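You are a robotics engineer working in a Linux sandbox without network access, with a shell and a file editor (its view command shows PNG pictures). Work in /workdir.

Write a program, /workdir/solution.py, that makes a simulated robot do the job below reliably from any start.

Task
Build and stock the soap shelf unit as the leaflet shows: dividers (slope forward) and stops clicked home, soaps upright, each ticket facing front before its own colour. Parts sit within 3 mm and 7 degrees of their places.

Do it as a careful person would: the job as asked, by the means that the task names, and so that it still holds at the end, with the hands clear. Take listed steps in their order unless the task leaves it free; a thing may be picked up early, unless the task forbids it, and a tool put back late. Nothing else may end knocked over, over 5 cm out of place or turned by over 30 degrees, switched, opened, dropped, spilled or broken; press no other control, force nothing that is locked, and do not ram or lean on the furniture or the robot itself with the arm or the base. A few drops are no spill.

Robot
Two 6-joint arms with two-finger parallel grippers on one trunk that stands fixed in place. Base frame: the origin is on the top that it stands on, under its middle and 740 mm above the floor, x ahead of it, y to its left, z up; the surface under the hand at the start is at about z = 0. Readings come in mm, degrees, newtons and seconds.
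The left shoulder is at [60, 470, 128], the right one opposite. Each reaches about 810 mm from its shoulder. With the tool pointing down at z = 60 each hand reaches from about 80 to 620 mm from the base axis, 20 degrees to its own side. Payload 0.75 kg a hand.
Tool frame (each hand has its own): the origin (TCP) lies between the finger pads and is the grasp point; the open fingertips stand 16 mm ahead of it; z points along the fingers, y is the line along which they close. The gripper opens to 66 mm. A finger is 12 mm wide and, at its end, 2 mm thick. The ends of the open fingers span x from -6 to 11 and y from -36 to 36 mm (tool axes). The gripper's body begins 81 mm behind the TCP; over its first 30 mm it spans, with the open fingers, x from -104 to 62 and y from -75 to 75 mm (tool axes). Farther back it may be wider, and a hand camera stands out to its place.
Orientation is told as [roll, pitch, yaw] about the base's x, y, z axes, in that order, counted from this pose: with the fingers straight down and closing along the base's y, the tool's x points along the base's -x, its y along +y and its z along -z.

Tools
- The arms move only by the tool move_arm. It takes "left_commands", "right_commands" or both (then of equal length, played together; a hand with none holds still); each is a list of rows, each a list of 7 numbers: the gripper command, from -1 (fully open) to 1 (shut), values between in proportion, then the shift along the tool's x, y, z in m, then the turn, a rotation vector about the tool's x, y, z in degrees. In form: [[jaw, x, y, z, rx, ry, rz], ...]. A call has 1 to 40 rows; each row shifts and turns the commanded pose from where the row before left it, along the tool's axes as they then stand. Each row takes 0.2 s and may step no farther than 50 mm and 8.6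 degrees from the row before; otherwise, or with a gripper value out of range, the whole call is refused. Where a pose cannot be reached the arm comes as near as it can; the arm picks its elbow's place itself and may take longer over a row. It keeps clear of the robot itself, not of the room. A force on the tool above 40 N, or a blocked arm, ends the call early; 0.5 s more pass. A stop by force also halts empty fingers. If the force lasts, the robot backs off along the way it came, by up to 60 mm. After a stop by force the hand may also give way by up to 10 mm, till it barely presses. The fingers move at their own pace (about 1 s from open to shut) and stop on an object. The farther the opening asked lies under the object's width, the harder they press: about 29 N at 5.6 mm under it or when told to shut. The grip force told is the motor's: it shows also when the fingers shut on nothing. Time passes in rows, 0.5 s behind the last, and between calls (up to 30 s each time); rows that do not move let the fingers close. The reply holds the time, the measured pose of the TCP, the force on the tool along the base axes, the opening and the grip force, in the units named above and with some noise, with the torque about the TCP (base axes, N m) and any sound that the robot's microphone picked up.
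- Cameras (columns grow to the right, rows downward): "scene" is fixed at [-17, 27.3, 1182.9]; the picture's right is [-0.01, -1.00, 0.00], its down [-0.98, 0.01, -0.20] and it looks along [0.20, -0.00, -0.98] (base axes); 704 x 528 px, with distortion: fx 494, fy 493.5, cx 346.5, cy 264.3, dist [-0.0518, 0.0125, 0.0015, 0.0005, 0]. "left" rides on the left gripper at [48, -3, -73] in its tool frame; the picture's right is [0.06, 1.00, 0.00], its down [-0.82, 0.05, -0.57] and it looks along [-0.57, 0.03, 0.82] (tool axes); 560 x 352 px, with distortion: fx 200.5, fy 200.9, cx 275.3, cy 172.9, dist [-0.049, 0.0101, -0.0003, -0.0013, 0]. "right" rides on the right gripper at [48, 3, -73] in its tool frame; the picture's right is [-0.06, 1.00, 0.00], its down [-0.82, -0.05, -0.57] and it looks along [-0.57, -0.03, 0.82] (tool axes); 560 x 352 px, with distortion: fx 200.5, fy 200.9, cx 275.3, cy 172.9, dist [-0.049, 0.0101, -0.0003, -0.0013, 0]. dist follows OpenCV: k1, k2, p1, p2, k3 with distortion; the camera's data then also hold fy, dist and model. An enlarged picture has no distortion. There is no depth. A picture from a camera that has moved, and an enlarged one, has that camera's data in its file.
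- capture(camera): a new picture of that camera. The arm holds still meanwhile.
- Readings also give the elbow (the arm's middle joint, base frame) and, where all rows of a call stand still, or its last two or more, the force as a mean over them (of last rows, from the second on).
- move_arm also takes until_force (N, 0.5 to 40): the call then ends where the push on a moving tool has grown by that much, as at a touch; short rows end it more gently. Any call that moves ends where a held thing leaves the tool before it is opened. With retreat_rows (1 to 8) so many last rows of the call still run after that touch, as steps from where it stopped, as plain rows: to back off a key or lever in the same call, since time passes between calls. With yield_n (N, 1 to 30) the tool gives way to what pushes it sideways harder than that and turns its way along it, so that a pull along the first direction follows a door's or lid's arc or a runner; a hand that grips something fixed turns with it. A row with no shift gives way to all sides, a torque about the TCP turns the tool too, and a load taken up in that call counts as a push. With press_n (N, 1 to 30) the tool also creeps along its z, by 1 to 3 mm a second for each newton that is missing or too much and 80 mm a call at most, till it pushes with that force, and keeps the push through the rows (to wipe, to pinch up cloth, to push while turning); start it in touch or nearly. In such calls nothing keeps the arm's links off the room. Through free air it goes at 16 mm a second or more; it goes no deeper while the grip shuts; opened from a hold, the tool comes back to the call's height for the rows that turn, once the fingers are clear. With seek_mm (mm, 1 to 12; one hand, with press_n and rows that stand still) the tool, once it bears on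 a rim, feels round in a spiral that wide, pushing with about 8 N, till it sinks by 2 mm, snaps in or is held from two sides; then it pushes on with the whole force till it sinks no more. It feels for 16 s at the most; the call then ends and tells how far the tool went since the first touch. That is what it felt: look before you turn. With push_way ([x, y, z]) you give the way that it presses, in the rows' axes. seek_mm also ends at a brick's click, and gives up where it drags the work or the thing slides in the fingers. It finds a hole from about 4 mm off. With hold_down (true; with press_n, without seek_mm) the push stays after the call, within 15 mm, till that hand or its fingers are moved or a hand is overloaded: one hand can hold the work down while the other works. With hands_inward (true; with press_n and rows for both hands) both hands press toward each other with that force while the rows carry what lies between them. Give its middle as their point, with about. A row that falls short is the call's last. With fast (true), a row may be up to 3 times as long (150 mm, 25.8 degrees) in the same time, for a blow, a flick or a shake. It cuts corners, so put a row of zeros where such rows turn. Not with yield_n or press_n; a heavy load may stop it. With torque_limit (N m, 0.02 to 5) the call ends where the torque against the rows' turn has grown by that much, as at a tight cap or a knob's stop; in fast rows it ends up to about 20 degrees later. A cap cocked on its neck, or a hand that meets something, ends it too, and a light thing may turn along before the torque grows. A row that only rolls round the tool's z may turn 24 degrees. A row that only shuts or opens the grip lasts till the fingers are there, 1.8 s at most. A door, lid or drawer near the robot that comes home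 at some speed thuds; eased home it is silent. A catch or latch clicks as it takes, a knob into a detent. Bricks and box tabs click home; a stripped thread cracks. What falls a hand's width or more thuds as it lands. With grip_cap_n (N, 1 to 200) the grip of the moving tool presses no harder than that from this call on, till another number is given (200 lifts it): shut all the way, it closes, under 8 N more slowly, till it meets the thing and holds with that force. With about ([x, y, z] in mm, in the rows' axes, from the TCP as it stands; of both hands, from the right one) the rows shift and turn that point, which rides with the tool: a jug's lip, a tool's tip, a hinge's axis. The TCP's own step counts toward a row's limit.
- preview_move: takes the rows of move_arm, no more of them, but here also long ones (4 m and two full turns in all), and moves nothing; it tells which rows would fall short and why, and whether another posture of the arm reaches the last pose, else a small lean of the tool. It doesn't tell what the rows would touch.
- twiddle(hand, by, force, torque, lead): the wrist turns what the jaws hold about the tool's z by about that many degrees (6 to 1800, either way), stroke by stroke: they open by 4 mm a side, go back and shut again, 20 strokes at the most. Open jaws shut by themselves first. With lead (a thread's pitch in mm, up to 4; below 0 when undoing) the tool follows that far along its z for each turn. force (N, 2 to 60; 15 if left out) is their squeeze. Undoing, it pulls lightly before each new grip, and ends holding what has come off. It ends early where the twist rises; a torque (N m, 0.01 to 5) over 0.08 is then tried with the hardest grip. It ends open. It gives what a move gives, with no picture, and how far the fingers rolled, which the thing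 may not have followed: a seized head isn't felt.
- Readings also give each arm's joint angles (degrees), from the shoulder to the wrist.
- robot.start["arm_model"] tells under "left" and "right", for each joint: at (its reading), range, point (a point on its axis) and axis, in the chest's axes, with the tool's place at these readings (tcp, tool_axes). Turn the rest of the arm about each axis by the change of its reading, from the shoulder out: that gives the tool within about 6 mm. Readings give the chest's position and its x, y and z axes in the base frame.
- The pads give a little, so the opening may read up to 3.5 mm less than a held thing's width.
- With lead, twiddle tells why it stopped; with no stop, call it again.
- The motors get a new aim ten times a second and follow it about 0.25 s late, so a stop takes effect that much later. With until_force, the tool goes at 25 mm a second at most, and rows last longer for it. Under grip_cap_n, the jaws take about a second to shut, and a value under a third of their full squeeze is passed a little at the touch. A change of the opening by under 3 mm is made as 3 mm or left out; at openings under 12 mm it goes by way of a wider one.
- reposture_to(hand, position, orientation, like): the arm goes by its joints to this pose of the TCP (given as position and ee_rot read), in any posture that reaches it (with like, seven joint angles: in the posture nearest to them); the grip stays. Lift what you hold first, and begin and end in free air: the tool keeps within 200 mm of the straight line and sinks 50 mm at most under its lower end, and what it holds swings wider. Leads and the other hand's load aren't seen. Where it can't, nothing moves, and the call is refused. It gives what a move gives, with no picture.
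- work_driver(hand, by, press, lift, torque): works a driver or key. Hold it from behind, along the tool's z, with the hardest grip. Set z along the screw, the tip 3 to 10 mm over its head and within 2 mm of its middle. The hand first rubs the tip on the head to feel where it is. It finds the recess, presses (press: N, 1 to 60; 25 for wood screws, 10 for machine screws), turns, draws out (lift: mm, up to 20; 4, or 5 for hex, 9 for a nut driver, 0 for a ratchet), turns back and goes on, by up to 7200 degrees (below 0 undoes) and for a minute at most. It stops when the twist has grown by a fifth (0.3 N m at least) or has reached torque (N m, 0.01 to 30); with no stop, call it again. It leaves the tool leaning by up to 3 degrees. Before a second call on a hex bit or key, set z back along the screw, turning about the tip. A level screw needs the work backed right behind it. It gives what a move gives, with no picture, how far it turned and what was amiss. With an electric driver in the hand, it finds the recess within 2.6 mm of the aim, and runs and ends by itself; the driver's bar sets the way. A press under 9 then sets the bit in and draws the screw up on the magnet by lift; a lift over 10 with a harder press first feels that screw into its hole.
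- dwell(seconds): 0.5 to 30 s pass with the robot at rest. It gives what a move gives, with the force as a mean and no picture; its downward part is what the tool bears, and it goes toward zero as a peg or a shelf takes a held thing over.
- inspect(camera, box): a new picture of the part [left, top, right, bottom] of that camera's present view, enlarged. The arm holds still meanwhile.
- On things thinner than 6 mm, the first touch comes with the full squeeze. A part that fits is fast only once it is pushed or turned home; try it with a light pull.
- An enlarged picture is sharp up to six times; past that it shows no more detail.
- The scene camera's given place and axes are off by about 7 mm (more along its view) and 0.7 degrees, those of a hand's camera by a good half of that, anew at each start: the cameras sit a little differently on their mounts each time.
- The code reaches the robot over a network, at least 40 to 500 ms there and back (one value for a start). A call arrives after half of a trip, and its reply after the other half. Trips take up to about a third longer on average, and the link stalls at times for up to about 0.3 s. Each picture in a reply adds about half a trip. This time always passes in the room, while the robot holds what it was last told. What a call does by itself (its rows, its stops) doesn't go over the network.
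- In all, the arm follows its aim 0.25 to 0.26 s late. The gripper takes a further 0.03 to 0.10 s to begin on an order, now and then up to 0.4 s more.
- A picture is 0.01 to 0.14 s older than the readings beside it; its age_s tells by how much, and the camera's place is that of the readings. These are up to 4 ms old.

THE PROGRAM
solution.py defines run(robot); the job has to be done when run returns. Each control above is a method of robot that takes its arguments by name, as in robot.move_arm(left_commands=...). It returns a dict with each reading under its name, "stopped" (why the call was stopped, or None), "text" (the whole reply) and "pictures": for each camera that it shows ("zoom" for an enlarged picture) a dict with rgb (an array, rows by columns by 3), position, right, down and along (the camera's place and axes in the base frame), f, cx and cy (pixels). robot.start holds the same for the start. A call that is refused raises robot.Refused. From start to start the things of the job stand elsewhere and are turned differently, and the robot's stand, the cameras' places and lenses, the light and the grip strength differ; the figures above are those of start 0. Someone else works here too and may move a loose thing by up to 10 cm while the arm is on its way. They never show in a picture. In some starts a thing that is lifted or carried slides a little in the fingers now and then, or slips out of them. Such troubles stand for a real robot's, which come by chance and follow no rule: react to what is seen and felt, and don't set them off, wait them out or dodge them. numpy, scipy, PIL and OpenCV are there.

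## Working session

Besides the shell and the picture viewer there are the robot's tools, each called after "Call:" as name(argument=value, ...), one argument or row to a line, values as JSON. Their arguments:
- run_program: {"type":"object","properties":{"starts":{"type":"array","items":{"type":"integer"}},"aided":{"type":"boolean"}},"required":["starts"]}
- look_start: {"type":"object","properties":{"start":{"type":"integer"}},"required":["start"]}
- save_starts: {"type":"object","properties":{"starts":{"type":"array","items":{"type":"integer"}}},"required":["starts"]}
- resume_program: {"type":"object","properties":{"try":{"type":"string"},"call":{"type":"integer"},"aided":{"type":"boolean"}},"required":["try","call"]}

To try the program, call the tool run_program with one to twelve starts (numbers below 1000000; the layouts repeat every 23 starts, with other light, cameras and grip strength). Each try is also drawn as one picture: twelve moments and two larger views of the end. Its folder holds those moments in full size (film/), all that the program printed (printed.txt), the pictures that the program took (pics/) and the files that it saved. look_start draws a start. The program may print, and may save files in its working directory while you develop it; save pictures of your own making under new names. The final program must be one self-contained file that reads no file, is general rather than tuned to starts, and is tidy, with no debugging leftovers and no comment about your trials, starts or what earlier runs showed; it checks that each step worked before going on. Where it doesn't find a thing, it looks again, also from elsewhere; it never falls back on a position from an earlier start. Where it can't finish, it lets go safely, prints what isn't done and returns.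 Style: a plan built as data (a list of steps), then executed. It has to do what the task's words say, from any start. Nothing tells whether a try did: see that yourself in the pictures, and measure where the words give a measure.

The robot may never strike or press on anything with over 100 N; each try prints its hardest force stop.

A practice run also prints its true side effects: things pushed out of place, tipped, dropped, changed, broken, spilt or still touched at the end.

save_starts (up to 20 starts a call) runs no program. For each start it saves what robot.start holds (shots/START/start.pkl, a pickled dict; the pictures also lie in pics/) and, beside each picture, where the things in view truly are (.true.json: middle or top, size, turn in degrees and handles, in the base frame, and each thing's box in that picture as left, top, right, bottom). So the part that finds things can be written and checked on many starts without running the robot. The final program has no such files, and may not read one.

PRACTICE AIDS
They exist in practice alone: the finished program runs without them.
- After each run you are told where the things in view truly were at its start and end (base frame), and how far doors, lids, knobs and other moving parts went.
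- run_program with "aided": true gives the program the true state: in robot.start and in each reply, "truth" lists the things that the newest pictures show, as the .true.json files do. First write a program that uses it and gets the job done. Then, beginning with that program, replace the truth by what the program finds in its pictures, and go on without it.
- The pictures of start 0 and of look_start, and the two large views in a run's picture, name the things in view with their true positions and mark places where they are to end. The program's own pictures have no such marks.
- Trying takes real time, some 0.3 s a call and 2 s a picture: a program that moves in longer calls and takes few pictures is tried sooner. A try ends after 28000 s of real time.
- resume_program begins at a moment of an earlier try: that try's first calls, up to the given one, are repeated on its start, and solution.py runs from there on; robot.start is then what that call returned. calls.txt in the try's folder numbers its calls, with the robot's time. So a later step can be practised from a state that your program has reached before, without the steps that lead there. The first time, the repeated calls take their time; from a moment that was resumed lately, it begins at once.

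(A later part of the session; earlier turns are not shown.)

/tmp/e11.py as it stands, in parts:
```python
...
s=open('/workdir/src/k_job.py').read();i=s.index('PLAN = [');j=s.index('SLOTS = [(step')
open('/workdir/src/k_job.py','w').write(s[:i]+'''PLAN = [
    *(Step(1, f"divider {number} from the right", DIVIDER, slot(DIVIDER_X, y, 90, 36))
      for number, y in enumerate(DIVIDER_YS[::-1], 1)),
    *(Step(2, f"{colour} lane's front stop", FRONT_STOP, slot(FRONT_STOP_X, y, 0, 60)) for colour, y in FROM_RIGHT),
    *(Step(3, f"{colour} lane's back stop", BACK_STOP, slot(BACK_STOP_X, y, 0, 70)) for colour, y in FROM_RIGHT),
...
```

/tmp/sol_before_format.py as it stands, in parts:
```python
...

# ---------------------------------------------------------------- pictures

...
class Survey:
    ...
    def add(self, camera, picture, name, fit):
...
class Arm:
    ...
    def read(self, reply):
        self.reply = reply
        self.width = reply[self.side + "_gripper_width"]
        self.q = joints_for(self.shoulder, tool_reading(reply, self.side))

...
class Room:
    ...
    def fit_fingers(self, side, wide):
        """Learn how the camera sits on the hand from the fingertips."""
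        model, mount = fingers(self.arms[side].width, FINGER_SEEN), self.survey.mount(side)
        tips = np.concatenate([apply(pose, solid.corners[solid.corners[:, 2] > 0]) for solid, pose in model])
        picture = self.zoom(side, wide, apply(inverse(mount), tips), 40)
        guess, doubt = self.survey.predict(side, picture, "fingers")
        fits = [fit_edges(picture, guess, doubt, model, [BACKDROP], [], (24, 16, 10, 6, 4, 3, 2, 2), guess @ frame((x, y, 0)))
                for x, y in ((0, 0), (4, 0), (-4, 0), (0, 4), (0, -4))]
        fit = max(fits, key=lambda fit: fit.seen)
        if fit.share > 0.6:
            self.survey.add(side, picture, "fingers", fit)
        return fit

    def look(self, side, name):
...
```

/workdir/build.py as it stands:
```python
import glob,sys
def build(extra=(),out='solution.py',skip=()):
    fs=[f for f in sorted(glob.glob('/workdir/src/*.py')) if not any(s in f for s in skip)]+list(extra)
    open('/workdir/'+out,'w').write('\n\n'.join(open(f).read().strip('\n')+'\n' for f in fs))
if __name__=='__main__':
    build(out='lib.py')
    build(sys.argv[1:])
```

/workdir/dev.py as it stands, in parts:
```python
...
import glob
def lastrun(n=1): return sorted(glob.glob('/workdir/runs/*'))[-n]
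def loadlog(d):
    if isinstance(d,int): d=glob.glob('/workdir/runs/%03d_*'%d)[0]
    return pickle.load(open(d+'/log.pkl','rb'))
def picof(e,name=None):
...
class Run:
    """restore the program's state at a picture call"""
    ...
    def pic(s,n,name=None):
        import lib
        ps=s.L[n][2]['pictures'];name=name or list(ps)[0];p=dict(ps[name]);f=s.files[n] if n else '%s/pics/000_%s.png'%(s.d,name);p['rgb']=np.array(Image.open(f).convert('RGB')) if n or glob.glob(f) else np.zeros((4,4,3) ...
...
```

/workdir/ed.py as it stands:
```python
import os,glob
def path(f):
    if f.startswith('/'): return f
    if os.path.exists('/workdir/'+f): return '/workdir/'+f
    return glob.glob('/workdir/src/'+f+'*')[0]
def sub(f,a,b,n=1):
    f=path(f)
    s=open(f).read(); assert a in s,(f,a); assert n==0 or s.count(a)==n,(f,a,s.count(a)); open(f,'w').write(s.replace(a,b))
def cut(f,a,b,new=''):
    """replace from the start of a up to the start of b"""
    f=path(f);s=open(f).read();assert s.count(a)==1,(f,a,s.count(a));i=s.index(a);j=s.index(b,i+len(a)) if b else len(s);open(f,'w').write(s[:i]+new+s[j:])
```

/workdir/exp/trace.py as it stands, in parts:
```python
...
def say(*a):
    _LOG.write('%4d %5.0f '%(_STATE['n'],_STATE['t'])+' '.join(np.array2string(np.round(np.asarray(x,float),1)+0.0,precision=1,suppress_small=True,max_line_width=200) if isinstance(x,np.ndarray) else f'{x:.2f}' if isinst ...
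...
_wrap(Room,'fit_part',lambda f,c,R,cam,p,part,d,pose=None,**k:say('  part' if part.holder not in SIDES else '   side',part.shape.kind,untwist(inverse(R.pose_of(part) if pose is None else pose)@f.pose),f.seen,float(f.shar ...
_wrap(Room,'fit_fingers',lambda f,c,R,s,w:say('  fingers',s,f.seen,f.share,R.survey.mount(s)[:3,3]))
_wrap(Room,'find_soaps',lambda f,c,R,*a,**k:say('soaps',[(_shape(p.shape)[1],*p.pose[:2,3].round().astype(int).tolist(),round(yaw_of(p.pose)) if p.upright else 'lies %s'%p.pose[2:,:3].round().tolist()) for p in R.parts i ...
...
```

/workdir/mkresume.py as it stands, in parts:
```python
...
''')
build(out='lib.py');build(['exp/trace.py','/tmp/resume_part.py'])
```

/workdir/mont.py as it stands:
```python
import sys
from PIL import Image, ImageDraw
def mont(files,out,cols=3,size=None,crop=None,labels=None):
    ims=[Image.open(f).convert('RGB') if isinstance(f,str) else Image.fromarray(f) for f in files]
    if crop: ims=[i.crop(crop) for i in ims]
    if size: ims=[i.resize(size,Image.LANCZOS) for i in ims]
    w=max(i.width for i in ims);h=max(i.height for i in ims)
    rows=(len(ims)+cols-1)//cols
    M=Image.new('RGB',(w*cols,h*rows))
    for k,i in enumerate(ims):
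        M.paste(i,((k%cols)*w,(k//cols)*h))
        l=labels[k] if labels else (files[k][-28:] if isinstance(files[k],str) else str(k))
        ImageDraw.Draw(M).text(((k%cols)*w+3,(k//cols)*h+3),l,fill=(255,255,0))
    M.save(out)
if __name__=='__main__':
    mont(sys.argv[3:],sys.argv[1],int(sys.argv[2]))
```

```bash
cd /workdir && python3 - <<'EOF'
from ed import sub
sub('h_room','''            self.survey.add(side, picture, "fingers", fit)
        return fit
''','''            self.survey.add(side, picture, "fingers", fit)
''')
sub('exp/trace.py',"say('  fingers',s,f.seen,f.share,","say('  fingers',s,")
EOF
python3 build.py; sed -n 50,80p dev.py
cat > /tmp/replay.py <<'EOF'
import sys,pickle,importlib.util,numpy as np
sys.path.insert(0,'/workdir')
from dev import *
from PIL import Image
f,run,out=sys.argv[1:4]
spec=importlib.util.spec_from_file_location('m',f);m=importlib.util.module_from_spec(spec);sys.modules['m']=m;spec.loader.exec_module(m)
L=pickle.load(open('/workdir/runs/'+run+'/log.pkl','rb'))
class End(BaseException): pass
def reply(n):
    r=dict(L[n][2]);r.setdefault('text','')
    if r.get('pictures'):
        r['pictures']={k:dict(p,rgb=np.array(Image.open(glob.glob('/workdir/runs/%s/pics/%03d_%s*.png'%(run,n,k))[0]).convert('RGB'))) for k,p in r['pictures'].items()}
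    return r
class Robot:
    class Refused(Exception): pass
    def __init__(s): s.start=reply(0);s.n=0;s.calls=[]
    def __getattr__(s,name):
        def g(**k):
            s.n+=1
            if L[s.n][0]!=name or any(a not in L[s.n][1] for a in k): raise End()
            s.calls.append((name,k));return reply(s.n)
        return g
r=Robot()
try: m.run(r)
except End: print('diverged from the record at',r.n,'of',len(L))
pickle.dump(r.calls,open(out,'wb'))
EOF
ls runs/029_start76/pics | head -8
for s in 76 73; do (python3 /tmp/replay.py /tmp/sol_before_format.py 029_start$s /tmp/a$s.pkl & python3 /tmp/replay.py solution.py 029_start$s /tmp/b$s.pkl; wait); python3 -c "
import pickle
a,b=(pickle.load(open('/tmp/%s$s.pkl'%k,'rb')) for k in 'ab');print(len(a),len(b),'identical' if a==b else [i for i,(x,y) in enumerate(zip(a,b)) if x!=y][:5])"; done
```

```text
    def __init__(s,d):
        s.d=sorted(glob.glob('/workdir/runs/%s*'%d))[0];s.L=pickle.load(open(s.d+'/log.pkl','rb'));fs=sorted((f for f in glob.glob(s.d+'/pics/*.png') if '/000_' not in f),key=lambda f:int(f.split('/')[-1].split('_')[0]));fs=fs[-len(s.pics()):];s.files=dict(zip(s.pics(),fs));assert len(fs)==len(s.pics()),(len(fs),len(s.pics()))
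    def pic(s,n,name=None):
        import lib
        ps=s.L[n][2]['pictures'];name=name or list(ps)[0];p=dict(ps[name]);f=s.files[n] if n else '%s/pics/000_%s.png'%(s.d,name);p['rgb']=np.array(Image.open(f).convert('RGB')) if n or glob.glob(f) else np.zeros((4,4,3),np.uint8);return p
    def cam(s,n): return s.L[n][1]['camera']
    def room(s,n):
        import lib
        st=dict(s.L[0][2]);st['pictures']={k:s.pic(0,k) for k in st['pictures']}
        R=lib.Room(type('F',(),dict(start=st)));S=s.L[n][3]
        R.survey.values=S['values'].copy();R.survey.doubt=S['doubt'].astype(float);R.survey.fixtures=S['fixtures'];R.survey.fold()
        sh=lambda k:lib.TICKETS[k[1:]] if k[0]=='T' else lib.SOAPS[k[1:]] if k[0]=='S' else getattr(lib,k)
        R.parts=[lib.Part(sh(k),h,p.copy(),home) for k,h,p,home in S['parts']]
        for h,a in R.arms.items():
            for k,v in S['arms'][h].items(): setattr(a,k,v)
            a.grip=a.grip and lib.Grip(**a.grip)
            a.load=next((p for p in R.parts if p.holder==h),None)
        if S['fixtures']: R.surroundings=lib.keep_outs(R.frame_of('base'),R.frame_of('rack'))
        return R
    def pics(s): return [i for i,e in enumerate(s.L) if e[0] in('capture','inspect')]
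def show(p,pose,model,scenery=(),screens=(),scale=1.5,img=None,size=None):
    import lib
    if size: scale=size/max(p.size)
    e=lib.visible_edges(p,pose,list(model),list(scenery),list(screens))
    if img is None:
        im=p.rgb.astype(float);g=150/np.percentile(im,80);img=cv2.resize(np.clip(im*g,0,255).astype(np.uint8),None,fx=scale,fy=scale,interpolation=cv2.INTER_CUBIC)
    if len(e.points)==0: return img
    px,nm,off,rise=lib.edge_responses(p,pose,e,1.5);f,st=lib.edge_peaks(off,rise,1.5);blur=0.25+0.1*p.focal[0]/lib.apply(pose,e.points)[:,2]
    for u,g in zip(px,(abs(f)<2.5*blur)&(st>.08)):
        u=(u+.5)*scale-.5;cv2.circle(img,(int(u[0]*16),int(u[1]*16)),11,(0,255,0) if g else (255,0,0),-1,cv2.LINE_AA,4)
    return img
000_left.json
000_left.png
000_right.json
000_right.png
000_scene.json
000_scene.png
006_scene.json
006_scene.pngTraceback (most recent call last):
  File "/tmp/replay.py", line 24, in <module>
    try: m.run(r)
         ~~~~~^^^
  File "/workdir/solution.py", line 2186, in run
    job.persist(job.prepare)
    ~~~~~~~~~~~^^^^^^^^^^^^^
  File "/workdir/solution.py", line 2041, in persist
    if not any(self.attempt(action) for _ in range(3)):
           ~~~^^^^^^^^^^^^^^^^^^^^^^^^^^^^^^^^^^^^^^^^
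  File "/workdir/solution.py", line 2041, in <genexpr>
    if not any(self.attempt(action) for _ in range(3)):
               ~~~~~~~~~~~~^^^^^^^^
  File "/workdir/solution.py", line 2035, in attempt
    action(*arguments)
    ~~~~~~^^^^^^^^^^^^
  File "/workdir/solution.py", line 2050, in prepare
    self.find_fixtures()
    ~~~~~~~~~~~~~~~~~~^^
  File "/workdir/solution.py", line 2046, in find_fixtures
    if not any(self.room.find_fixture(camera, name) for camera in self.handler.cameras()):
           ~~~^^^^^^^^^^^^^^^^^^^^^^^^^^^^^^^^^^^^^^^^^^^^^^^^^^^^^^^^^^^^^^^^^^^^^^^^^^^
  File "/workdir/solution.py", line 2046, in <genexpr>
    if not any(self.room.find_fixture(camera, name) for camera in self.handler.cameras()):
               ~~~~~~~~~~~~~~~~~~~~~~^^^^^^^^^^^^^^
  File "/workdir/solution.py", line 1420, in find_fixture
    wide, known = self.capture(camera), name in self.survey.fixtures
                  ~~~~~~~~~~~~^^^^^^^^
  File "/workdir/solution.py", line 1238, in capture
    picture = Picture(self.robot.capture(camera=camera)["pictures"][camera])
                      ~~~~~~~~~~~~~~~~~~^^^^^^^^^^^^^^^
  File "/tmp/replay.py", line 21, in g
    s.calls.append((name,k));return reply(s.n)
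                                    ~~~~~^^^^^
  File "/tmp/replay.py", line 12, in reply
    r['pictures']={k:dict(p,rgb=np.array(Image.open(glob.glob('/workdir/runs/%s/pics/%03d_%s*.png'%(run,n,k))[0]).convert('RGB'))) for k,p in r['pictures'].items()}
                                                    ~~~~~~~~~~~~~~~~~~~~~~~~~~~~~~~~~~~~~~~~~~~~~~~~~~~~~~~~~^^^
IndexError: list index out of range
Traceback (most recent call last):
  File "/tmp/replay.py", line 24, in <module>
    try: m.run(r)
         ~~~~~^^^
  File "/tmp/sol_before_format.py", line 2131, in run
    job.persist(job.prepare)
    ~~~~~~~~~~~^^^^^^^^^^^^^
  File "/tmp/sol_before_format.py", line 1989, in persist
    if not any(self.attempt(action) for _ in range(3)):
           ~~~^^^^^^^^^^^^^^^^^^^^^^^^^^^^^^^^^^^^^^^^
  File "/tmp/sol_before_format.py", line 1989, in <genexpr>
    if not any(self.attempt(action) for _ in range(3)):
               ~~~~~~~~~~~~^^^^^^^^
  File "/tmp/sol_before_format.py", line 1983, in attempt
    action(*arguments)
    ~~~~~~^^^^^^^^^^^^
  File "/tmp/sol_before_format.py", line 1998, in prepare
    self.find_fixtures()
    ~~~~~~~~~~~~~~~~~~^^
  File "/tmp/sol_before_format.py", line 1994, in find_fixtures
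    if not any(self.room.find_fixture(camera, name) for camera in self.handler.cameras()):
           ~~~^^^^^^^^^^^^^^^^^^^^^^^^^^^^^^^^^^^^^^^^^^^^^^^^^^^^^^^^^^^^^^^^^^^^^^^^^^^
  File "/tmp/sol_before_format.py", line 1994, in <genexpr>
    if not any(self.room.find_fixture(camera, name) for camera in self.handler.cameras()):
               ~~~~~~~~~~~~~~~~~~~~~~^^^^^^^^^^^^^^
  File "/tmp/sol_before_format.py", line 1399, in find_fixture
    wide, known = self.capture(camera), name in self.survey.fixtures
                  ~~~~~~~~~~~~^^^^^^^^
  File "/tmp/sol_before_format.py", line 1224, in capture
    picture = Picture(self.robot.capture(camera=camera)["pictures"][camera])
                      ~~~~~~~~~~~~~~~~~~^^^^^^^^^^^^^^^
  File "/tmp/replay.py", line 21, in g
    s.calls.append((name,k));return reply(s.n)
                                    ~~~~~^^^^^
  File "/tmp/replay.py", line 12, in reply
    r['pictures']={k:dict(p,rgb=np.array(Image.open(glob.glob('/workdir/runs/%s/pics/%03d_%s*.png'%(run,n,k))[0]).convert('RGB'))) for k,p in r['pictures'].items()}
                                                    ~~~~~~~~~~~~~~~~~~~~~~~~~~~~~~~~~~~~~~~~~~~~~~~~~~~~~~~~~^^^
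IndexError: list index out of range
Traceback (most recent call last):
  File "<string>", line 3, in <module>
    a,b=(pickle.load(open('/tmp/%s76.pkl'%k,'rb')) for k in 'ab');print(len(a),len(b),'identical' if a==b else [i for i,(x,y) in enumerate(zip(a,b)) if x!=y][:5])
    ^^^
  File "<string>", line 3, in <genexpr>
    a,b=(pickle.load(open('/tmp/%s76.pkl'%k,'rb')) for k in 'ab');print(len(a),len(b),'identical' if a==b else [i for i,(x,y) in enumerate(zip(a,b)) if x!=y][:5])
                     ~~~~^^^^^^^^^^^^^^^^^^^^^^^^
FileNotFoundError: [Errno 2] No such file or directory: '/tmp/a76.pkl'
Traceback (most recent call last):
  File "/tmp/replay.py", line 24, in <module>
    try: m.run(r)
         ~~~~~^^^
  File "/tmp/sol_before_format.py", line 2131, in run
    job.persist(job.prepare)
    ~~~~~~~~~~~^^^^^^^^^^^^^
  File "/tmp/sol_before_format.py", line 1989, in persist
    if not any(self.attempt(action) for _ in range(3)):
           ~~~^^^^^^^^^^^^^^^^^^^^^^^^^^^^^^^^^^^^^^^^
  File "/tmp/sol_before_format.py", line 1989, in <genexpr>
    if not any(self.attempt(action) for _ in range(3)):
               ~~~~~~~~~~~~^^^^^^^^
  File "/tmp/sol_before_format.py", line 1983, in attempt
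    action(*arguments)
    ~~~~~~^^^^^^^^^^^^
  File "/tmp/sol_before_format.py", line 1998, in prepare
    self.find_fixtures()
    ~~~~~~~~~~~~~~~~~~^^
  File "/tmp/sol_before_format.py", line 1994, in find_fixtures
    if not any(self.room.find_fixture(camera, name) for camera in self.handler.cameras()):
           ~~~^^^^^^^^^^^^^^^^^^^^^^^^^^^^^^^^^^^^^^^^^^^^^^^^^^^^^^^^^^^^^^^^^^^^^^^^^^^
  File "/tmp/sol_before_format.py", line 1994, in <genexpr>
    if not any(self.room.find_fixture(camera, name) for camera in self.handler.cameras()):
               ~~~~~~~~~~~~~~~~~~~~~~^^^^^^^^^^^^^^
  File "/tmp/sol_before_format.py", line 1399, in find_fixture
    wide, known = self.capture(camera), name in self.survey.fixtures
                  ~~~~~~~~~~~~^^^^^^^^
  File "/tmp/sol_before_format.py", line 1224, in capture
    picture = Picture(self.robot.capture(camera=camera)["pictures"][camera])
                      ~~~~~~~~~~~~~~~~~~^^^^^^^^^^^^^^^
  File "/tmp/replay.py", line 21, in g
    s.calls.append((name,k));return reply(s.n)
                                    ~~~~~^^^^^
  File "/tmp/replay.py", line 12, in reply
    r['pictures']={k:dict(p,rgb=np.array(Image.open(glob.glob('/workdir/runs/%s/pics/%03d_%s*.png'%(run,n,k))[0]).convert('RGB'))) for k,p in r['pictures'].items()}
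                                                    ~~~~~~~~~~~~~~~~~~~~~~~~~~~~~~~~~~~~~~~~~~~~~~~~~~~~~~~~~^^^
IndexError: list index out of range
Traceback (most recent call last):
  File "/tmp/replay.py", line 24, in <module>
    try: m.run(r)
         ~~~~~^^^
  File "/workdir/solution.py", line 2186, in run
    job.persist(job.prepare)
    ~~~~~~~~~~~^^^^^^^^^^^^^
  File "/workdir/solution.py", line 2041, in persist
    if not any(self.attempt(action) for _ in range(3)):
           ~~~^^^^^^^^^^^^^^^^^^^^^^^^^^^^^^^^^^^^^^^^
  File "/workdir/solution.py", line 2041, in <genexpr>
    if not any(self.attempt(action) for _ in range(3)):
               ~~~~~~~~~~~~^^^^^^^^
  File "/workdir/solution.py", line 2035, in attempt
    action(*arguments)
    ~~~~~~^^^^^^^^^^^^
  File "/workdir/solution.py", line 2050, in prepare
    self.find_fixtures()
    ~~~~~~~~~~~~~~~~~~^^
  File "/workdir/solution.py", line 2046, in find_fixtures
    if not any(self.room.find_fixture(camera, name) for camera in self.handler.cameras()):
           ~~~^^^^^^^^^^^^^^^^^^^^^^^^^^^^^^^^^^^^^^^^^^^^^^^^^^^^^^^^^^^^^^^^^^^^^^^^^^^
  File "/workdir/solution.py", line 2046, in <genexpr>
    if not any(self.room.find_fixture(camera, name) for camera in self.handler.cameras()):
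               ~~~~~~~~~~~~~~~~~~~~~~^^^^^^^^^^^^^^
  File "/workdir/solution.py", line 1420, in find_fixture
    wide, known = self.capture(camera), name in self.survey.fixtures
                  ~~~~~~~~~~~~^^^^^^^^
  File "/workdir/solution.py", line 1238, in capture
    picture = Picture(self.robot.capture(camera=camera)["pictures"][camera])
                      ~~~~~~~~~~~~~~~~~~^^^^^^^^^^^^^^^
  File "/tmp/replay.py", line 21, in g
    s.calls.append((name,k));return reply(s.n)
                                    ~~~~~^^^^^
  File "/tmp/replay.py", line 12, in reply
    r['pictures']={k:dict(p,rgb=np.array(Image.open(glob.glob('/workdir/runs/%s/pics/%03d_%s*.png'%(run,n,k))[0]).convert('RGB'))) for k,p in r['pictures'].items()}
                                                    ~~~~~~~~~~~~~~~~~~~~~~~~~~~~~~~~~~~~~~~~~~~~~~~~~~~~~~~~~^^^
IndexError: list index out of range
Traceback (most recent call last):
  File "<string>", line 3, in <module>
    a,b=(pickle.load(open('/tmp/%s73.pkl'%k,'rb')) for k in 'ab');print(len(a),len(b),'identical' if a==b else [i for i,(x,y) in enumerate(zip(a,b)) if x!=y][:5])
    ^^^
  File "<string>", line 3, in <genexpr>
    a,b=(pickle.load(open('/tmp/%s73.pkl'%k,'rb')) for k in 'ab');print(len(a),len(b),'identical' if a==b else [i for i,(x,y) in enumerate(zip(a,b)) if x!=y][:5])
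                     ~~~~^^^^^^^^^^^^^^^^^^^^^^^^
FileNotFoundError: [Errno 2] No such file or directory: '/tmp/a73.pkl'
```

```bash
cd /workdir && sed -i 's/px,nm,off,rise=lib.edge_responses(p,pose,e,1.5)/px=p.project(lib.apply(pose,e.points));nm,off,rise=lib.edge_responses(p,pose,e,1.5)/' dev.py && python3 - <<'EOF'
s=open('/tmp/replay.py').read()
i=s.index("        r['pictures']=");j=s.index('\n',i)
s=s[:i]+"        r['pictures']={k:RUN.pic(n,k) for k in r['pictures']}"+s[j:]
s=s.replace("class End(","RUN=Run(run)\nclass End(")
open('/tmp/replay.py','w').write(s)
EOF
for s in 76 73; do (python3 /tmp/replay.py /tmp/sol_before_format.py 029_start$s /tmp/a$s.pkl 2>&1 | tail -2 & python3 /tmp/replay.py solution.py 029_start$s /tmp/b$s.pkl 2>&1 | tail -2; wait); python3 -c "
import pickle
a,b=(pickle.load(open('/tmp/%s$s.pkl'%k,'rb')) for k in 'ab');print(len(a),len(b),'identical' if a==b else [i for i,(x,y) in enumerate(zip(a,b)) if x!=y][:5])"; done
```

```text
diverged from the record at 640 of 693
diverged from the record at 640 of 693
639 639 identical
The unit is built and stocked.
The unit is built and stocked.
647 647 identical
```

```bash
cd /workdir && rm -rf /tmp/src_run32 && cp -r src /tmp/src_run32 && python3 build.py exp/trace.py && python3 -c "import solution"
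```

```text
(no output)
```

Call:
run_program(
  starts=[80,81,82,83,84,85,86,87,88,92,93,94],
)

```text
start 80: the program ran to its end; ended at 1012 s after 612 calls; force stops 0; side effects: none; picture: runs/032_start80/film.png
truly, at the start (base frame, mm): green price ticket middle [218.0, 184.0, 23.0], turned -85.0 degrees; green soap carton middle [52.0, -231.0, 42.0], turned 9.0 degrees; green soap carton middle [269.0, -221.0, 42.0], turned -99.0 degrees; pink price ticket middle [224.0, 120.0, 23.0], turned -85.0 degrees; pink soap carton middle [323.0, -217.0, 42.0], turned -97.0 degrees; pink soap carton middle [413.0, -26.0, 42.0], turned -137.0 degrees; orange price ticket middle [212.0, 248.0, 23.0], turned -85.0 degrees; orange soap carton middle [397.0, -296.0, 42.0], turned 62.0 degrees; orange soap carton middle [49.0, -115.0, 42.0], turned -65.0 degrees; divider middle [347.0, 196.0, 35.0], turned -175.0 degrees; divider middle [383.0, 199.0, 35.0], turned -175.0 degrees; divider middle [419.0, 202.0, 35.0], turned -175.0 degrees; divider middle [455.0, 206.0, 35.0], turned -175.0 degrees; front stop middle [252.0, 251.0, 23.0], turned -85.0 degrees; back stop middle [299.0, 256.0, 36.0], turned -85.0 degrees; front stop middle [258.0, 187.0, 23.0], turned -85.0 degrees
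truly, at the end (base frame, mm): green price ticket middle [226.0, 14.0, 26.0], turned -90.0 degrees; green soap carton middle [271.0, 15.0, 60.0], turned -90.0 degrees; green soap carton middle [298.0, 13.0, 60.0], turned -90.0 degrees; pink price ticket middle [226.0, -50.0, 26.0], turned -90.0 degrees; pink soap carton middle [300.0, -50.0, 60.0], turned -90.0 degrees; pink soap carton middle [270.0, -51.0, 60.0], turned -90.0 degrees; orange price ticket middle [226.0, -114.0, 26.0], turned -90.0 degrees; orange soap carton middle [271.0, -114.0, 60.0], turned 90.0 degrees; orange soap carton middle [300.0, -113.0, 60.0], turned -90.0 degrees; divider middle [292.0, -146.0, 38.0], turned -90.0 degrees; divider middle [292.0, -82.0, 38.0], turned -90.0 degrees; divider middle [292.0, -18.0, 38.0], turned -90.0 degrees; divider middle [292.0, 46.0, 38.0], turned -90.0 degrees; front stop middle [255.0, 14.0, 26.0], turned -90.0 degrees; back stop middle [323.0, 14.0, 39.0], turned -90.0 degrees; front stop middle [255.0, -50.0, 26.0], turned -90.0 degrees
The unit is built and stocked.

start 81: the program ran to its end; ended at 1223 s after 745 calls; force stops 0; side effects: none; picture: runs/032_start81/film.png
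truly, at the start (base frame, mm): green price ticket middle [206.0, 180.0, 23.0], turned -81.0 degrees; green soap carton middle [158.0, -71.0, 42.0], turned 175.0 degrees; green soap carton middle [458.0, -211.0, 42.0], turned -51.0 degrees; pink price ticket middle [215.0, 117.0, 23.0], turned -81.0 degrees; pink soap carton middle [448.0, -291.0, 42.0], turned -16.0 degrees; pink soap carton middle [251.0, -332.0, 42.0], turned 153.0 degrees; orange price ticket middle [196.0, 243.0, 23.0], turned -81.0 degrees; orange soap carton middle [79.0, -147.0, 42.0], turned 158.0 degrees; orange soap carton middle [370.0, -449.0, 42.0], turned -38.0 degrees; divider middle [334.0, 200.0, 35.0], turned -171.0 degrees; divider middle [370.0, 205.0, 35.0], turned -171.0 degrees; divider middle [405.0, 211.0, 35.0], turned -171.0 degrees; divider middle [441.0, 216.0, 35.0], turned -171.0 degrees; front stop middle [235.0, 249.0, 23.0], turned -81.0 degrees; back stop middle [283.0, 257.0, 36.0], turned -81.0 degrees; front stop middle [245.0, 186.0, 23.0], turned -81.0 degrees
truly, at the end (base frame, mm): green price ticket middle [226.0, 14.0, 26.0], turned -90.0 degrees; green soap carton middle [300.0, 13.0, 60.0], turned -90.0 degrees; green soap carton middle [271.0, 15.0, 60.0], turned -90.0 degrees; pink price ticket middle [226.0, -50.0, 26.0], turned -90.0 degrees; pink soap carton middle [272.0, -50.0, 60.0], turned 90.0 degrees; pink soap carton middle [299.0, -52.0, 60.0], turned 90.0 degrees; orange price ticket middle [226.0, -114.0, 26.0], turned -90.0 degrees; orange soap carton middle [271.0, -115.0, 60.0], turned 90.0 degrees; orange soap carton middle [300.0, -115.0, 60.0], turned -90.0 degrees; divider middle [292.0, -146.0, 38.0], turned -90.0 degrees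; divider middle [292.0, -82.0, 38.0], turned -90.0 degrees; divider middle [292.0, -18.0, 38.0], turned -90.0 degrees; divider middle [292.0, 46.0, 38.0], turned -90.0 degrees; front stop middle [255.0, 14.0, 26.0], turned -90.0 degrees; back stop middle [323.0, 14.0, 39.0], turned -90.0 degrees; front stop middle [255.0, -50.0, 26.0], turned -90.0 degrees
The unit is built and stocked.

start 82: the program ran to its end; ended at 1116 s after 751 calls; force stops 0; side effects: none; picture: runs/032_start82/film.png
truly, at the start (base frame, mm): green price ticket middle [230.0, 127.0, 23.0], turned -84.0 degrees; green soap carton middle [407.0, -386.0, 42.0], turned -163.0 degrees; green soap carton middle [416.0, -159.0, 42.0], turned -49.0 degrees; pink price ticket middle [236.0, 64.0, 23.0], turned -84.0 degrees; pink soap carton middle [420.0, -34.0, 42.0], turned -142.0 degrees; orange price ticket middle [223.0, 191.0, 23.0], turned -84.0 degrees; orange soap carton middle [301.0, -266.0, 42.0], turned -84.0 degrees; orange soap carton middle [263.0, -416.0, 42.0], turned 111.0 degrees; divider middle [359.0, 141.0, 35.0], turned -174.0 degrees; divider middle [395.0, 144.0, 35.0], turned -174.0 degrees; divider middle [431.0, 148.0, 35.0], turned -174.0 degrees; divider middle [466.0, 152.0, 35.0], turned -174.0 degrees; front stop middle [263.0, 195.0, 23.0], turned -84.0 degrees; back stop middle [310.0, 200.0, 36.0], turned -84.0 degrees; front stop middle [270.0, 131.0, 23.0], turned -84.0 degrees; back stop middle [317.0, 136.0, 36.0], turned -84.0 degrees
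truly, at the end (base frame, mm): green price ticket middle [226.0, -37.0, 26.0], turned -90.0 degrees; green soap carton middle [300.0, -35.0, 60.0], turned -90.0 degrees; green soap carton middle [271.0, -35.0, 60.0], turned -90.0 degrees; pink price ticket middle [226.0, -101.0, 26.0], turned -90.0 degrees; pink soap carton middle [270.0, -100.0, 60.0], turned -90.0 degrees; pink soap carton middle [300.0, -100.0, 60.0], turned 90.0 degrees; orange price ticket middle [226.0, -164.0, 26.0], turned -90.0 degrees; orange soap carton middle [300.0, -166.0, 60.0], turned -90.0 degrees; orange soap carton middle [271.0, -165.0, 60.0], turned 90.0 degrees; divider middle [292.0, -196.0, 38.0], turned -90.0 degrees; divider middle [292.0, -132.0, 38.0], turned -90.0 degrees; divider middle [292.0, -68.0, 38.0], turned -90.0 degrees; divider middle [292.0, -4.0, 38.0], turned -90.0 degrees; front stop middle [255.0, -36.0, 26.0], turned -90.0 degrees; back stop middle [323.0, -36.0, 39.0], turned -90.0 degrees; front stop middle [255.0, -100.0, 26.0], turned -90.0 degrees
The unit is built and stocked.

start 83: the program ran to its end; ended at 1235 s after 877 calls; force stops 0; side effects: none; picture: runs/032_start83/film.png
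truly, at the start (base frame, mm): green price ticket middle [192.0, 165.0, 23.0], turned -96.0 degrees; green soap carton middle [126.0, -45.0, 42.0], turned -29.0 degrees; green soap carton middle [307.0, -456.0, 42.0], turned 32.0 degrees; pink price ticket middle [186.0, 101.0, 23.0], turned -96.0 degrees; pink soap carton middle [359.0, -377.0, 42.0], turned 105.0 degrees; pink soap carton middle [463.0, -252.0, 42.0], turned -114.0 degrees; orange price ticket middle [199.0, 229.0, 23.0], turned -96.0 degrees; orange soap carton middle [188.0, -298.0, 42.0], turned 60.0 degrees; orange soap carton middle [439.0, -171.0, 42.0], turned 145.0 degrees; divider middle [322.0, 152.0, 35.0], turned 174.0 degrees; divider middle [357.0, 148.0, 35.0], turned 174.0 degrees; divider middle [393.0, 145.0, 35.0], turned 174.0 degrees; divider middle [429.0, 141.0, 35.0], turned 174.0 degrees; front stop middle [239.0, 225.0, 23.0], turned -96.0 degrees; back stop middle [286.0, 220.0, 36.0], turned -96.0 degrees; front stop middle [232.0, 161.0, 23.0], turned -96.0 degrees
truly, at the end (base frame, mm): green price ticket middle [226.0, -36.0, 26.0], turned -90.0 degrees; green soap carton middle [271.0, -37.0, 60.0], turned -90.0 degrees; green soap carton middle [300.0, -37.0, 60.0], turned 90.0 degrees; pink price ticket middle [227.0, -100.0, 26.0], turned -90.0 degrees; pink soap carton middle [300.0, -101.0, 60.0], turned 90.0 degrees; pink soap carton middle [271.0, -101.0, 60.0], turned -90.0 degrees; orange price ticket middle [226.0, -164.0, 26.0], turned -90.0 degrees; orange soap carton middle [300.0, -165.0, 60.0], turned 90.0 degrees; orange soap carton middle [271.0, -164.0, 60.0], turned 90.0 degrees; divider middle [292.0, -196.0, 38.0], turned -90.0 degrees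; divider middle [292.0, -132.0, 38.0], turned -90.0 degrees; divider middle [292.0, -68.0, 38.0], turned -90.0 degrees; divider middle [292.0, -4.0, 38.0], turned -90.0 degrees; front stop middle [255.0, -36.0, 26.0], turned -90.0 degrees; back stop middle [323.0, -36.0, 39.0], turned -90.0 degrees; front stop middle [255.0, -100.0, 26.0], turned -90.0 degrees
The unit is built and stocked.

start 84: the program ran to its end; ended at 860 s after 579 calls; force stops 0; side effects: none; picture: runs/032_start84/film.png
truly, at the start (base frame, mm): green price ticket middle [237.0, 201.0, 23.0], turned -88.0 degrees; green soap carton middle [310.0, -251.0, 42.0], turned 115.0 degrees; green soap carton middle [468.0, -266.0, 42.0], turned -68.0 degrees; pink price ticket middle [239.0, 137.0, 23.0], turned -88.0 degrees; pink soap carton middle [407.0, 42.0, 42.0], turned -173.0 degrees; pink soap carton middle [411.0, -283.0, 42.0], turned -89.0 degrees; orange price ticket middle [235.0, 265.0, 23.0], turned -88.0 degrees; orange soap carton middle [124.0, -156.0, 42.0], turned 175.0 degrees; orange soap carton middle [61.0, -292.0, 42.0], turned -94.0 degrees; divider middle [367.0, 205.0, 35.0], turned -178.0 degrees; divider middle [403.0, 206.0, 35.0], turned -178.0 degrees; divider middle [439.0, 207.0, 35.0], turned -178.0 degrees; divider middle [475.0, 209.0, 35.0], turned -178.0 degrees; front stop middle [275.0, 266.0, 23.0], turned -88.0 degrees; back stop middle [323.0, 268.0, 36.0], turned -88.0 degrees; front stop middle [277.0, 202.0, 23.0], turned -88.0 degrees
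truly, at the end (base frame, mm): green price ticket middle [226.0, 14.0, 26.0], turned -90.0 degrees; green soap carton middle [300.0, 15.0, 60.0], turned 90.0 degrees; green soap carton middle [271.0, 15.0, 60.0], turned -90.0 degrees; pink price ticket middle [226.0, -50.0, 26.0], turned -90.0 degrees; pink soap carton middle [300.0, -51.0, 60.0], turned -90.0 degrees; pink soap carton middle [271.0, -51.0, 60.0], turned -90.0 degrees; orange price ticket middle [226.0, -114.0, 26.0], turned -90.0 degrees; orange soap carton middle [271.0, -114.0, 60.0], turned 90.0 degrees; orange soap carton middle [299.0, -115.0, 60.0], turned 90.0 degrees; divider middle [292.0, -146.0, 38.0], turned -90.0 degrees; divider middle [292.0, -82.0, 38.0], turned -90.0 degrees; divider middle [292.0, -18.0, 38.0], turned -90.0 degrees; divider middle [292.0, 46.0, 38.0], turned -90.0 degrees; front stop middle [255.0, 14.0, 26.0], turned -90.0 degrees; front stop middle [255.0, -50.0, 26.0], turned -90.0 degrees; front stop middle [255.0, -114.0, 26.0], turned -90.0 degrees
The unit is built and stocked.

start 85: the program ran to its end; ended at 1085 s after 589 calls; force stops 0; side effects: none; picture: runs/032_start85/film.png
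truly, at the start (base frame, mm): green price ticket middle [198.0, 177.0, 23.0], turned -89.0 degrees; green soap carton middle [414.0, -130.0, 42.0], turned -55.0 degrees; green soap carton middle [54.0, -131.0, 42.0], turned -154.0 degrees; pink price ticket middle [199.0, 113.0, 23.0], turned -89.0 degrees; pink soap carton middle [415.0, -35.0, 42.0], turned -41.0 degrees; pink soap carton middle [179.0, -290.0, 42.0], turned -141.0 degrees; orange price ticket middle [197.0, 241.0, 23.0], turned -89.0 degrees; orange soap carton middle [270.0, -268.0, 42.0], turned 117.0 degrees; orange soap carton middle [400.0, -282.0, 42.0], turned -108.0 degrees; divider middle [328.0, 179.0, 35.0], turned -179.0 degrees; divider middle [364.0, 180.0, 35.0], turned -179.0 degrees; divider middle [400.0, 180.0, 35.0], turned -179.0 degrees; divider middle [436.0, 181.0, 35.0], turned -179.0 degrees; front stop middle [237.0, 241.0, 23.0], turned -89.0 degrees; back stop middle [284.0, 242.0, 36.0], turned -89.0 degrees; front stop middle [238.0, 177.0, 23.0], turned -89.0 degrees
truly, at the end (base frame, mm): green price ticket middle [226.0, 14.0, 26.0], turned -90.0 degrees; green soap carton middle [271.0, 13.0, 60.0], turned -90.0 degrees; green soap carton middle [299.0, 14.0, 60.0], turned -90.0 degrees; pink price ticket middle [226.0, -50.0, 26.0], turned -90.0 degrees; pink soap carton middle [299.0, -51.0, 60.0], turned -90.0 degrees; pink soap carton middle [271.0, -51.0, 60.0], turned -91.0 degrees; orange price ticket middle [226.0, -114.0, 26.0], turned -90.0 degrees; orange soap carton middle [271.0, -114.0, 60.0], turned 90.0 degrees; orange soap carton middle [299.0, -114.0, 60.0], turned -90.0 degrees; divider middle [292.0, -146.0, 38.0], turned -90.0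 degrees; divider middle [292.0, -82.0, 38.0], turned -90.0 degrees; divider middle [292.0, -18.0, 38.0], turned -90.0 degrees; divider middle [292.0, 46.0, 38.0], turned -90.0 degrees; front stop middle [255.0, 14.0, 26.0], turned -90.0 degrees; back stop middle [323.0, 14.0, 39.0], turned -90.0 degrees; front stop middle [255.0, -50.0, 26.0], turned -90.0 degrees
The unit is built and stocked.

start 86: the program ran to its end; ended at 964 s after 605 calls; force stops 0; side effects: none; picture: runs/032_start86/film.png
truly, at the start (base frame, mm): green price ticket middle [233.0, 210.0, 23.0], turned -97.0 degrees; green soap carton middle [125.0, 35.0, 42.0], turned 126.0 degrees; green soap carton middle [138.0, -121.0, 42.0], turned -51.0 degrees; pink price ticket middle [225.0, 147.0, 23.0], turned -97.0 degrees; pink soap carton middle [426.0, -168.0, 42.0], turned 1.0 degrees; pink soap carton middle [158.0, -215.0, 42.0], turned 5.0 degrees; orange price ticket middle [241.0, 274.0, 23.0], turned -97.0 degrees; orange soap carton middle [379.0, -249.0, 42.0], turned 157.0 degrees; orange soap carton middle [425.0, -339.0, 42.0], turned -121.0 degrees; divider middle [362.0, 194.0, 35.0], turned 173.0 degrees; divider middle [398.0, 189.0, 35.0], turned 173.0 degrees; divider middle [433.0, 184.0, 35.0], turned 173.0 degrees; divider middle [469.0, 180.0, 35.0], turned 173.0 degrees; front stop middle [281.0, 268.0, 23.0], turned -97.0 degrees; back stop middle [328.0, 262.0, 36.0], turned -97.0 degrees; front stop middle [273.0, 205.0, 23.0], turned -97.0 degrees
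truly, at the end (base frame, mm): green price ticket middle [226.0, 14.0, 26.0], turned -90.0 degrees; green soap carton middle [299.0, 15.0, 60.0], turned 90.0 degrees; green soap carton middle [271.0, 14.0, 60.0], turned -90.0 degrees; pink price ticket middle [226.0, -50.0, 26.0], turned -90.0 degrees; pink soap carton middle [271.0, -50.0, 60.0], turned 90.0 degrees; pink soap carton middle [300.0, -49.0, 60.0], turned -90.0 degrees; orange price ticket middle [226.0, -114.0, 26.0], turned -90.0 degrees; orange soap carton middle [271.0, -113.0, 60.0], turned 90.0 degrees; orange soap carton middle [300.0, -114.0, 60.0], turned -90.0 degrees; divider middle [292.0, -146.0, 38.0], turned -90.0 degrees; divider middle [292.0, -82.0, 38.0], turned -90.0 degrees; divider middle [292.0, -18.0, 38.0], turned -90.0 degrees; divider middle [292.0, 46.0, 38.0], turned -90.0 degrees; front stop middle [255.0, 14.0, 26.0], turned -90.0 degrees; back stop middle [323.0, 14.0, 39.0], turned -90.0 degrees; front stop middle [255.0, -50.0, 26.0], turned -90.0 degrees
The unit is built and stocked.

start 87: the program ran to its end; ended at 1132 s after 677 calls; force stops 0; side effects: none; picture: runs/032_start87/film.png
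truly, at the start (base frame, mm): green price ticket middle [132.0, 193.0, 23.0], turned -83.0 degrees; green soap carton middle [406.0, -48.0, 42.0], turned 129.0 degrees; green soap carton middle [383.0, -260.0, 42.0], turned 118.0 degrees; pink price ticket middle [140.0, 129.0, 23.0], turned -83.0 degrees; pink soap carton middle [474.0, -296.0, 42.0], turned 125.0 degrees; pink soap carton middle [75.0, -179.0, 42.0], turned -49.0 degrees; orange price ticket middle [125.0, 256.0, 23.0], turned -83.0 degrees; orange soap carton middle [330.0, -454.0, 42.0], turned 111.0 degrees; orange soap carton middle [449.0, -150.0, 42.0], turned -12.0 degrees; divider middle [262.0, 208.0, 35.0], turned -173.0 degrees; divider middle [297.0, 212.0, 35.0], turned -173.0 degrees; divider middle [333.0, 216.0, 35.0], turned -173.0 degrees; divider middle [369.0, 220.0, 35.0], turned -173.0 degrees; front stop middle [165.0, 261.0, 23.0], turned -83.0 degrees; back stop middle [212.0, 266.0, 36.0], turned -83.0 degrees; front stop middle [172.0, 197.0, 23.0], turned -83.0 degrees
truly, at the end (base frame, mm): green price ticket middle [226.0, 14.0, 26.0], turned -90.0 degrees; green soap carton middle [299.0, 14.0, 60.0], turned 90.0 degrees; green soap carton middle [271.0, 12.0, 60.0], turned 90.0 degrees; pink price ticket middle [226.0, -50.0, 26.0], turned -90.0 degrees; pink soap carton middle [299.0, -51.0, 60.0], turned 90.0 degrees; pink soap carton middle [271.0, -52.0, 60.0], turned -90.0 degrees; orange price ticket middle [225.0, -114.0, 26.0], turned -90.0 degrees; orange soap carton middle [270.0, -114.0, 60.0], turned 90.0 degrees; orange soap carton middle [299.0, -114.0, 60.0], turned -90.0 degrees; divider middle [292.0, -18.0, 38.0], turned -90.0 degrees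; divider middle [292.0, -146.0, 38.0], turned -90.0 degrees; divider middle [292.0, -82.0, 38.0], turned -90.0 degrees; divider middle [292.0, 46.0, 38.0], turned -90.0 degrees; front stop middle [255.0, 14.0, 26.0], turned -90.0 degrees; back stop middle [323.0, 14.0, 39.0], turned -90.0 degrees; front stop middle [255.0, -50.0, 26.0], turned -90.0 degrees
The unit is built and stocked.

start 88: the program ran to its end; ended at 1111 s after 702 calls; force stops 0; side effects: none; picture: runs/032_start88/film.png
truly, at the start (base frame, mm): green price ticket middle [143.0, 255.0, 23.0], turned -89.0 degrees; green soap carton middle [246.0, -368.0, 42.0], turned 110.0 degrees; green soap carton middle [283.0, -180.0, 42.0], turned -83.0 degrees; pink price ticket middle [144.0, 191.0, 23.0], turned -89.0 degrees; pink soap carton middle [125.0, 3.0, 42.0], turned 1.0 degrees; pink soap carton middle [245.0, -255.0, 42.0], turned -31.0 degrees; orange price ticket middle [142.0, 319.0, 23.0], turned -89.0 degrees; orange soap carton middle [445.0, 15.0, 42.0], turned -60.0 degrees; orange soap carton middle [450.0, -199.0, 42.0], turned -133.0 degrees; divider middle [273.0, 257.0, 35.0], turned -179.0 degrees; divider middle [309.0, 258.0, 35.0], turned -179.0 degrees; divider middle [345.0, 258.0, 35.0], turned -179.0 degrees; divider middle [381.0, 259.0, 35.0], turned -179.0 degrees; front stop middle [182.0, 320.0, 23.0], turned -89.0 degrees; back stop middle [230.0, 320.0, 36.0], turned -89.0 degrees; front stop middle [183.0, 256.0, 23.0], turned -89.0 degrees
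truly, at the end (base frame, mm): green price ticket middle [226.0, 64.0, 26.0], turned -90.0 degrees; green soap carton middle [299.0, 63.0, 60.0], turned -89.0 degrees; green soap carton middle [270.0, 66.0, 60.0], turned -90.0 degrees; pink price ticket middle [226.0, 0.0, 26.0], turned -90.0 degrees; pink soap carton middle [299.0, 1.0, 60.0], turned 90.0 degrees; pink soap carton middle [271.0, 1.0, 60.0], turned 90.0 degrees; orange price ticket middle [225.0, -64.0, 26.0], turned -90.0 degrees; orange soap carton middle [300.0, -63.0, 60.0], turned 90.0 degrees; orange soap carton middle [271.0, -64.0, 60.0], turned -90.0 degrees; divider middle [292.0, -96.0, 38.0], turned -90.0 degrees; divider middle [292.0, -32.0, 38.0], turned -90.0 degrees; divider middle [292.0, 32.0, 38.0], turned -90.0 degrees; divider middle [292.0, 96.0, 38.0], turned -90.0 degrees; front stop middle [255.0, 64.0, 26.0], turned -90.0 degrees; back stop middle [323.0, 64.0, 39.0], turned -90.0 degrees; front stop middle [255.0, 0.0, 26.0], turned -90.0 degrees
The unit is built and stocked.

start 92: the program ran to its end; ended at 1064 s after 619 calls; force stops 0; side effects: none; picture: runs/032_start92/film.png
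truly, at the start (base frame, mm): green price ticket middle [132.0, 97.0, 23.0], turned -87.0 degrees; green soap carton middle [265.0, -370.0, 42.0], turned 88.0 degrees; green soap carton middle [381.0, -375.0, 42.0], turned 115.0 degrees; pink price ticket middle [136.0, 33.0, 23.0], turned -87.0 degrees; pink soap carton middle [180.0, -407.0, 42.0], turned -68.0 degrees; pink soap carton middle [413.0, -188.0, 42.0], turned -95.0 degrees; orange price ticket middle [129.0, 161.0, 23.0], turned -87.0 degrees; orange soap carton middle [292.0, -462.0, 42.0], turned 179.0 degrees; orange soap carton middle [404.0, -503.0, 42.0], turned 58.0 degrees; divider middle [262.0, 104.0, 35.0], turned -177.0 degrees; divider middle [298.0, 106.0, 35.0], turned -177.0 degrees; divider middle [334.0, 108.0, 35.0], turned -177.0 degrees; divider middle [370.0, 110.0, 35.0], turned -177.0 degrees; front stop middle [169.0, 163.0, 23.0], turned -87.0 degrees; back stop middle [216.0, 166.0, 36.0], turned -87.0 degrees; front stop middle [172.0, 99.0, 23.0], turned -87.0 degrees
truly, at the end (base frame, mm): green price ticket middle [226.0, -86.0, 26.0], turned -90.0 degrees; green soap carton middle [299.0, -86.0, 60.0], turned 90.0 degrees; green soap carton middle [271.0, -85.0, 60.0], turned 90.0 degrees; pink price ticket middle [226.0, -151.0, 26.0], turned -90.0 degrees; pink soap carton middle [300.0, -150.0, 60.0], turned -90.0 degrees; pink soap carton middle [270.0, -150.0, 60.0], turned -90.0 degrees; orange price ticket middle [226.0, -215.0, 26.0], turned -90.0 degrees; orange soap carton middle [299.0, -215.0, 60.0], turned -90.0 degrees; orange soap carton middle [271.0, -213.0, 60.0], turned 90.0 degrees; divider middle [292.0, -246.0, 38.0], turned -90.0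 degrees; divider middle [292.0, -182.0, 38.0], turned -90.0 degrees; divider middle [292.0, -118.0, 38.0], turned -90.0 degrees; divider middle [292.0, -54.0, 38.0], turned -90.0 degrees; front stop middle [255.0, -86.0, 26.0], turned -90.0 degrees; back stop middle [323.0, -86.0, 39.0], turned -90.0 degrees; front stop middle [255.0, -150.0, 26.0], turned -90.0 degrees
The unit is built and stocked.

start 93: the program ran to its end; ended at 803 s after 559 calls; force stops 0; side effects: none; picture: runs/032_start93/film.png
truly, at the start (base frame, mm): green price ticket middle [145.0, 276.0, 23.0], turned -99.0 degrees; green soap carton middle [372.0, -155.0, 42.0], turned -152.0 degrees; green soap carton middle [272.0, -241.0, 42.0], turned 15.0 degrees; pink price ticket middle [135.0, 213.0, 23.0], turned -99.0 degrees; pink soap carton middle [350.0, -274.0, 42.0], turned -23.0 degrees; pink soap carton middle [271.0, -327.0, 42.0], turned 103.0 degrees; orange price ticket middle [155.0, 340.0, 23.0], turned -99.0 degrees; orange soap carton middle [155.0, 89.0, 42.0], turned -106.0 degrees; orange soap carton middle [87.0, 9.0, 42.0], turned 77.0 degrees; divider middle [273.0, 257.0, 35.0], turned 171.0 degrees; divider middle [309.0, 251.0, 35.0], turned 171.0 degrees; divider middle [344.0, 246.0, 35.0], turned 171.0 degrees; divider middle [380.0, 240.0, 35.0], turned 171.0 degrees; front stop middle [194.0, 334.0, 23.0], turned -99.0 degrees; back stop middle [241.0, 326.0, 36.0], turned -99.0 degrees; front stop middle [184.0, 270.0, 23.0], turned -99.0 degrees
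truly, at the end (base frame, mm): green price ticket middle [226.0, 64.0, 26.0], turned -90.0 degrees; green soap carton middle [271.0, 65.0, 60.0], turned -90.0 degrees; green soap carton middle [299.0, 65.0, 60.0], turned 90.0 degrees; pink price ticket middle [226.0, 0.0, 26.0], turned -90.0 degrees; pink soap carton middle [271.0, 0.0, 60.0], turned 90.0 degrees; pink soap carton middle [300.0, 1.0, 60.0], turned 90.0 degrees; orange price ticket middle [226.0, -64.0, 26.0], turned -90.0 degrees; orange soap carton middle [272.0, -63.0, 60.0], turned -90.0 degrees; orange soap carton middle [300.0, -65.0, 60.0], turned 91.0 degrees; divider middle [292.0, -96.0, 38.0], turned -90.0 degrees; divider middle [292.0, -32.0, 38.0], turned -90.0 degrees; divider middle [292.0, 32.0, 38.0], turned -90.0 degrees; divider middle [292.0, 96.0, 38.0], turned -90.0 degrees; front stop middle [255.0, 64.0, 26.0], turned -90.0 degrees; front stop middle [255.0, 0.0, 26.0], turned -90.0 degrees; front stop middle [255.0, -64.0, 26.0], turned -90.0 degrees
The unit is built and stocked.

start 94: the program ran to its end; ended at 993 s after 651 calls; force stops 0; side effects: none; picture: runs/032_start94/film.png
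truly, at the start (base frame, mm): green price ticket middle [199.0, 173.0, 23.0], turned -88.0 degrees; green soap carton middle [180.0, -264.0, 42.0], turned 80.0 degrees; green soap carton middle [374.0, -346.0, 42.0], turned -109.0 degrees; pink price ticket middle [200.0, 109.0, 23.0], turned -88.0 degrees; pink soap carton middle [84.0, -113.0, 42.0], turned 2.0 degrees; pink soap carton middle [306.0, -287.0, 42.0], turned 103.0 degrees; orange price ticket middle [197.0, 237.0, 23.0], turned -88.0 degrees; orange soap carton middle [431.0, -69.0, 42.0], turned 51.0 degrees; orange soap carton middle [332.0, -442.0, 42.0], turned 11.0 degrees; divider middle [329.0, 177.0, 35.0], turned -178.0 degrees; divider middle [365.0, 178.0, 35.0], turned -178.0 degrees; divider middle [401.0, 179.0, 35.0], turned -178.0 degrees; divider middle [437.0, 180.0, 35.0], turned -178.0 degrees; front stop middle [237.0, 238.0, 23.0], turned -88.0 degrees; back stop middle [285.0, 240.0, 36.0], turned -88.0 degrees; front stop middle [239.0, 174.0, 23.0], turned -88.0 degrees
truly, at the end (base frame, mm): green price ticket middle [226.0, -36.0, 26.0], turned -90.0 degrees; green soap carton middle [298.0, -35.0, 60.0], turned 90.0 degrees; green soap carton middle [271.0, -36.0, 60.0], turned -90.0 degrees; pink price ticket middle [226.0, -100.0, 26.0], turned -90.0 degrees; pink soap carton middle [300.0, -98.0, 60.0], turned -90.0 degrees; pink soap carton middle [271.0, -99.0, 60.0], turned 90.0 degrees; orange price ticket middle [226.0, -164.0, 26.0], turned -90.0 degrees; orange soap carton middle [299.0, -165.0, 60.0], turned 89.0 degrees; orange soap carton middle [271.0, -164.0, 60.0], turned 90.0 degrees; divider middle [292.0, -196.0, 38.0], turned -90.0 degrees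; divider middle [292.0, -132.0, 38.0], turned -90.0 degrees; divider middle [292.0, -68.0, 38.0], turned -90.0 degrees; divider middle [292.0, -4.0, 38.0], turned -90.0 degrees; front stop middle [255.0, -36.0, 26.0], turned -90.0 degrees; back stop middle [323.0, -36.0, 39.0], turned -90.0 degrees; front stop middle [255.0, -100.0, 26.0], turned -90.0 degrees
The unit is built and stocked.
```

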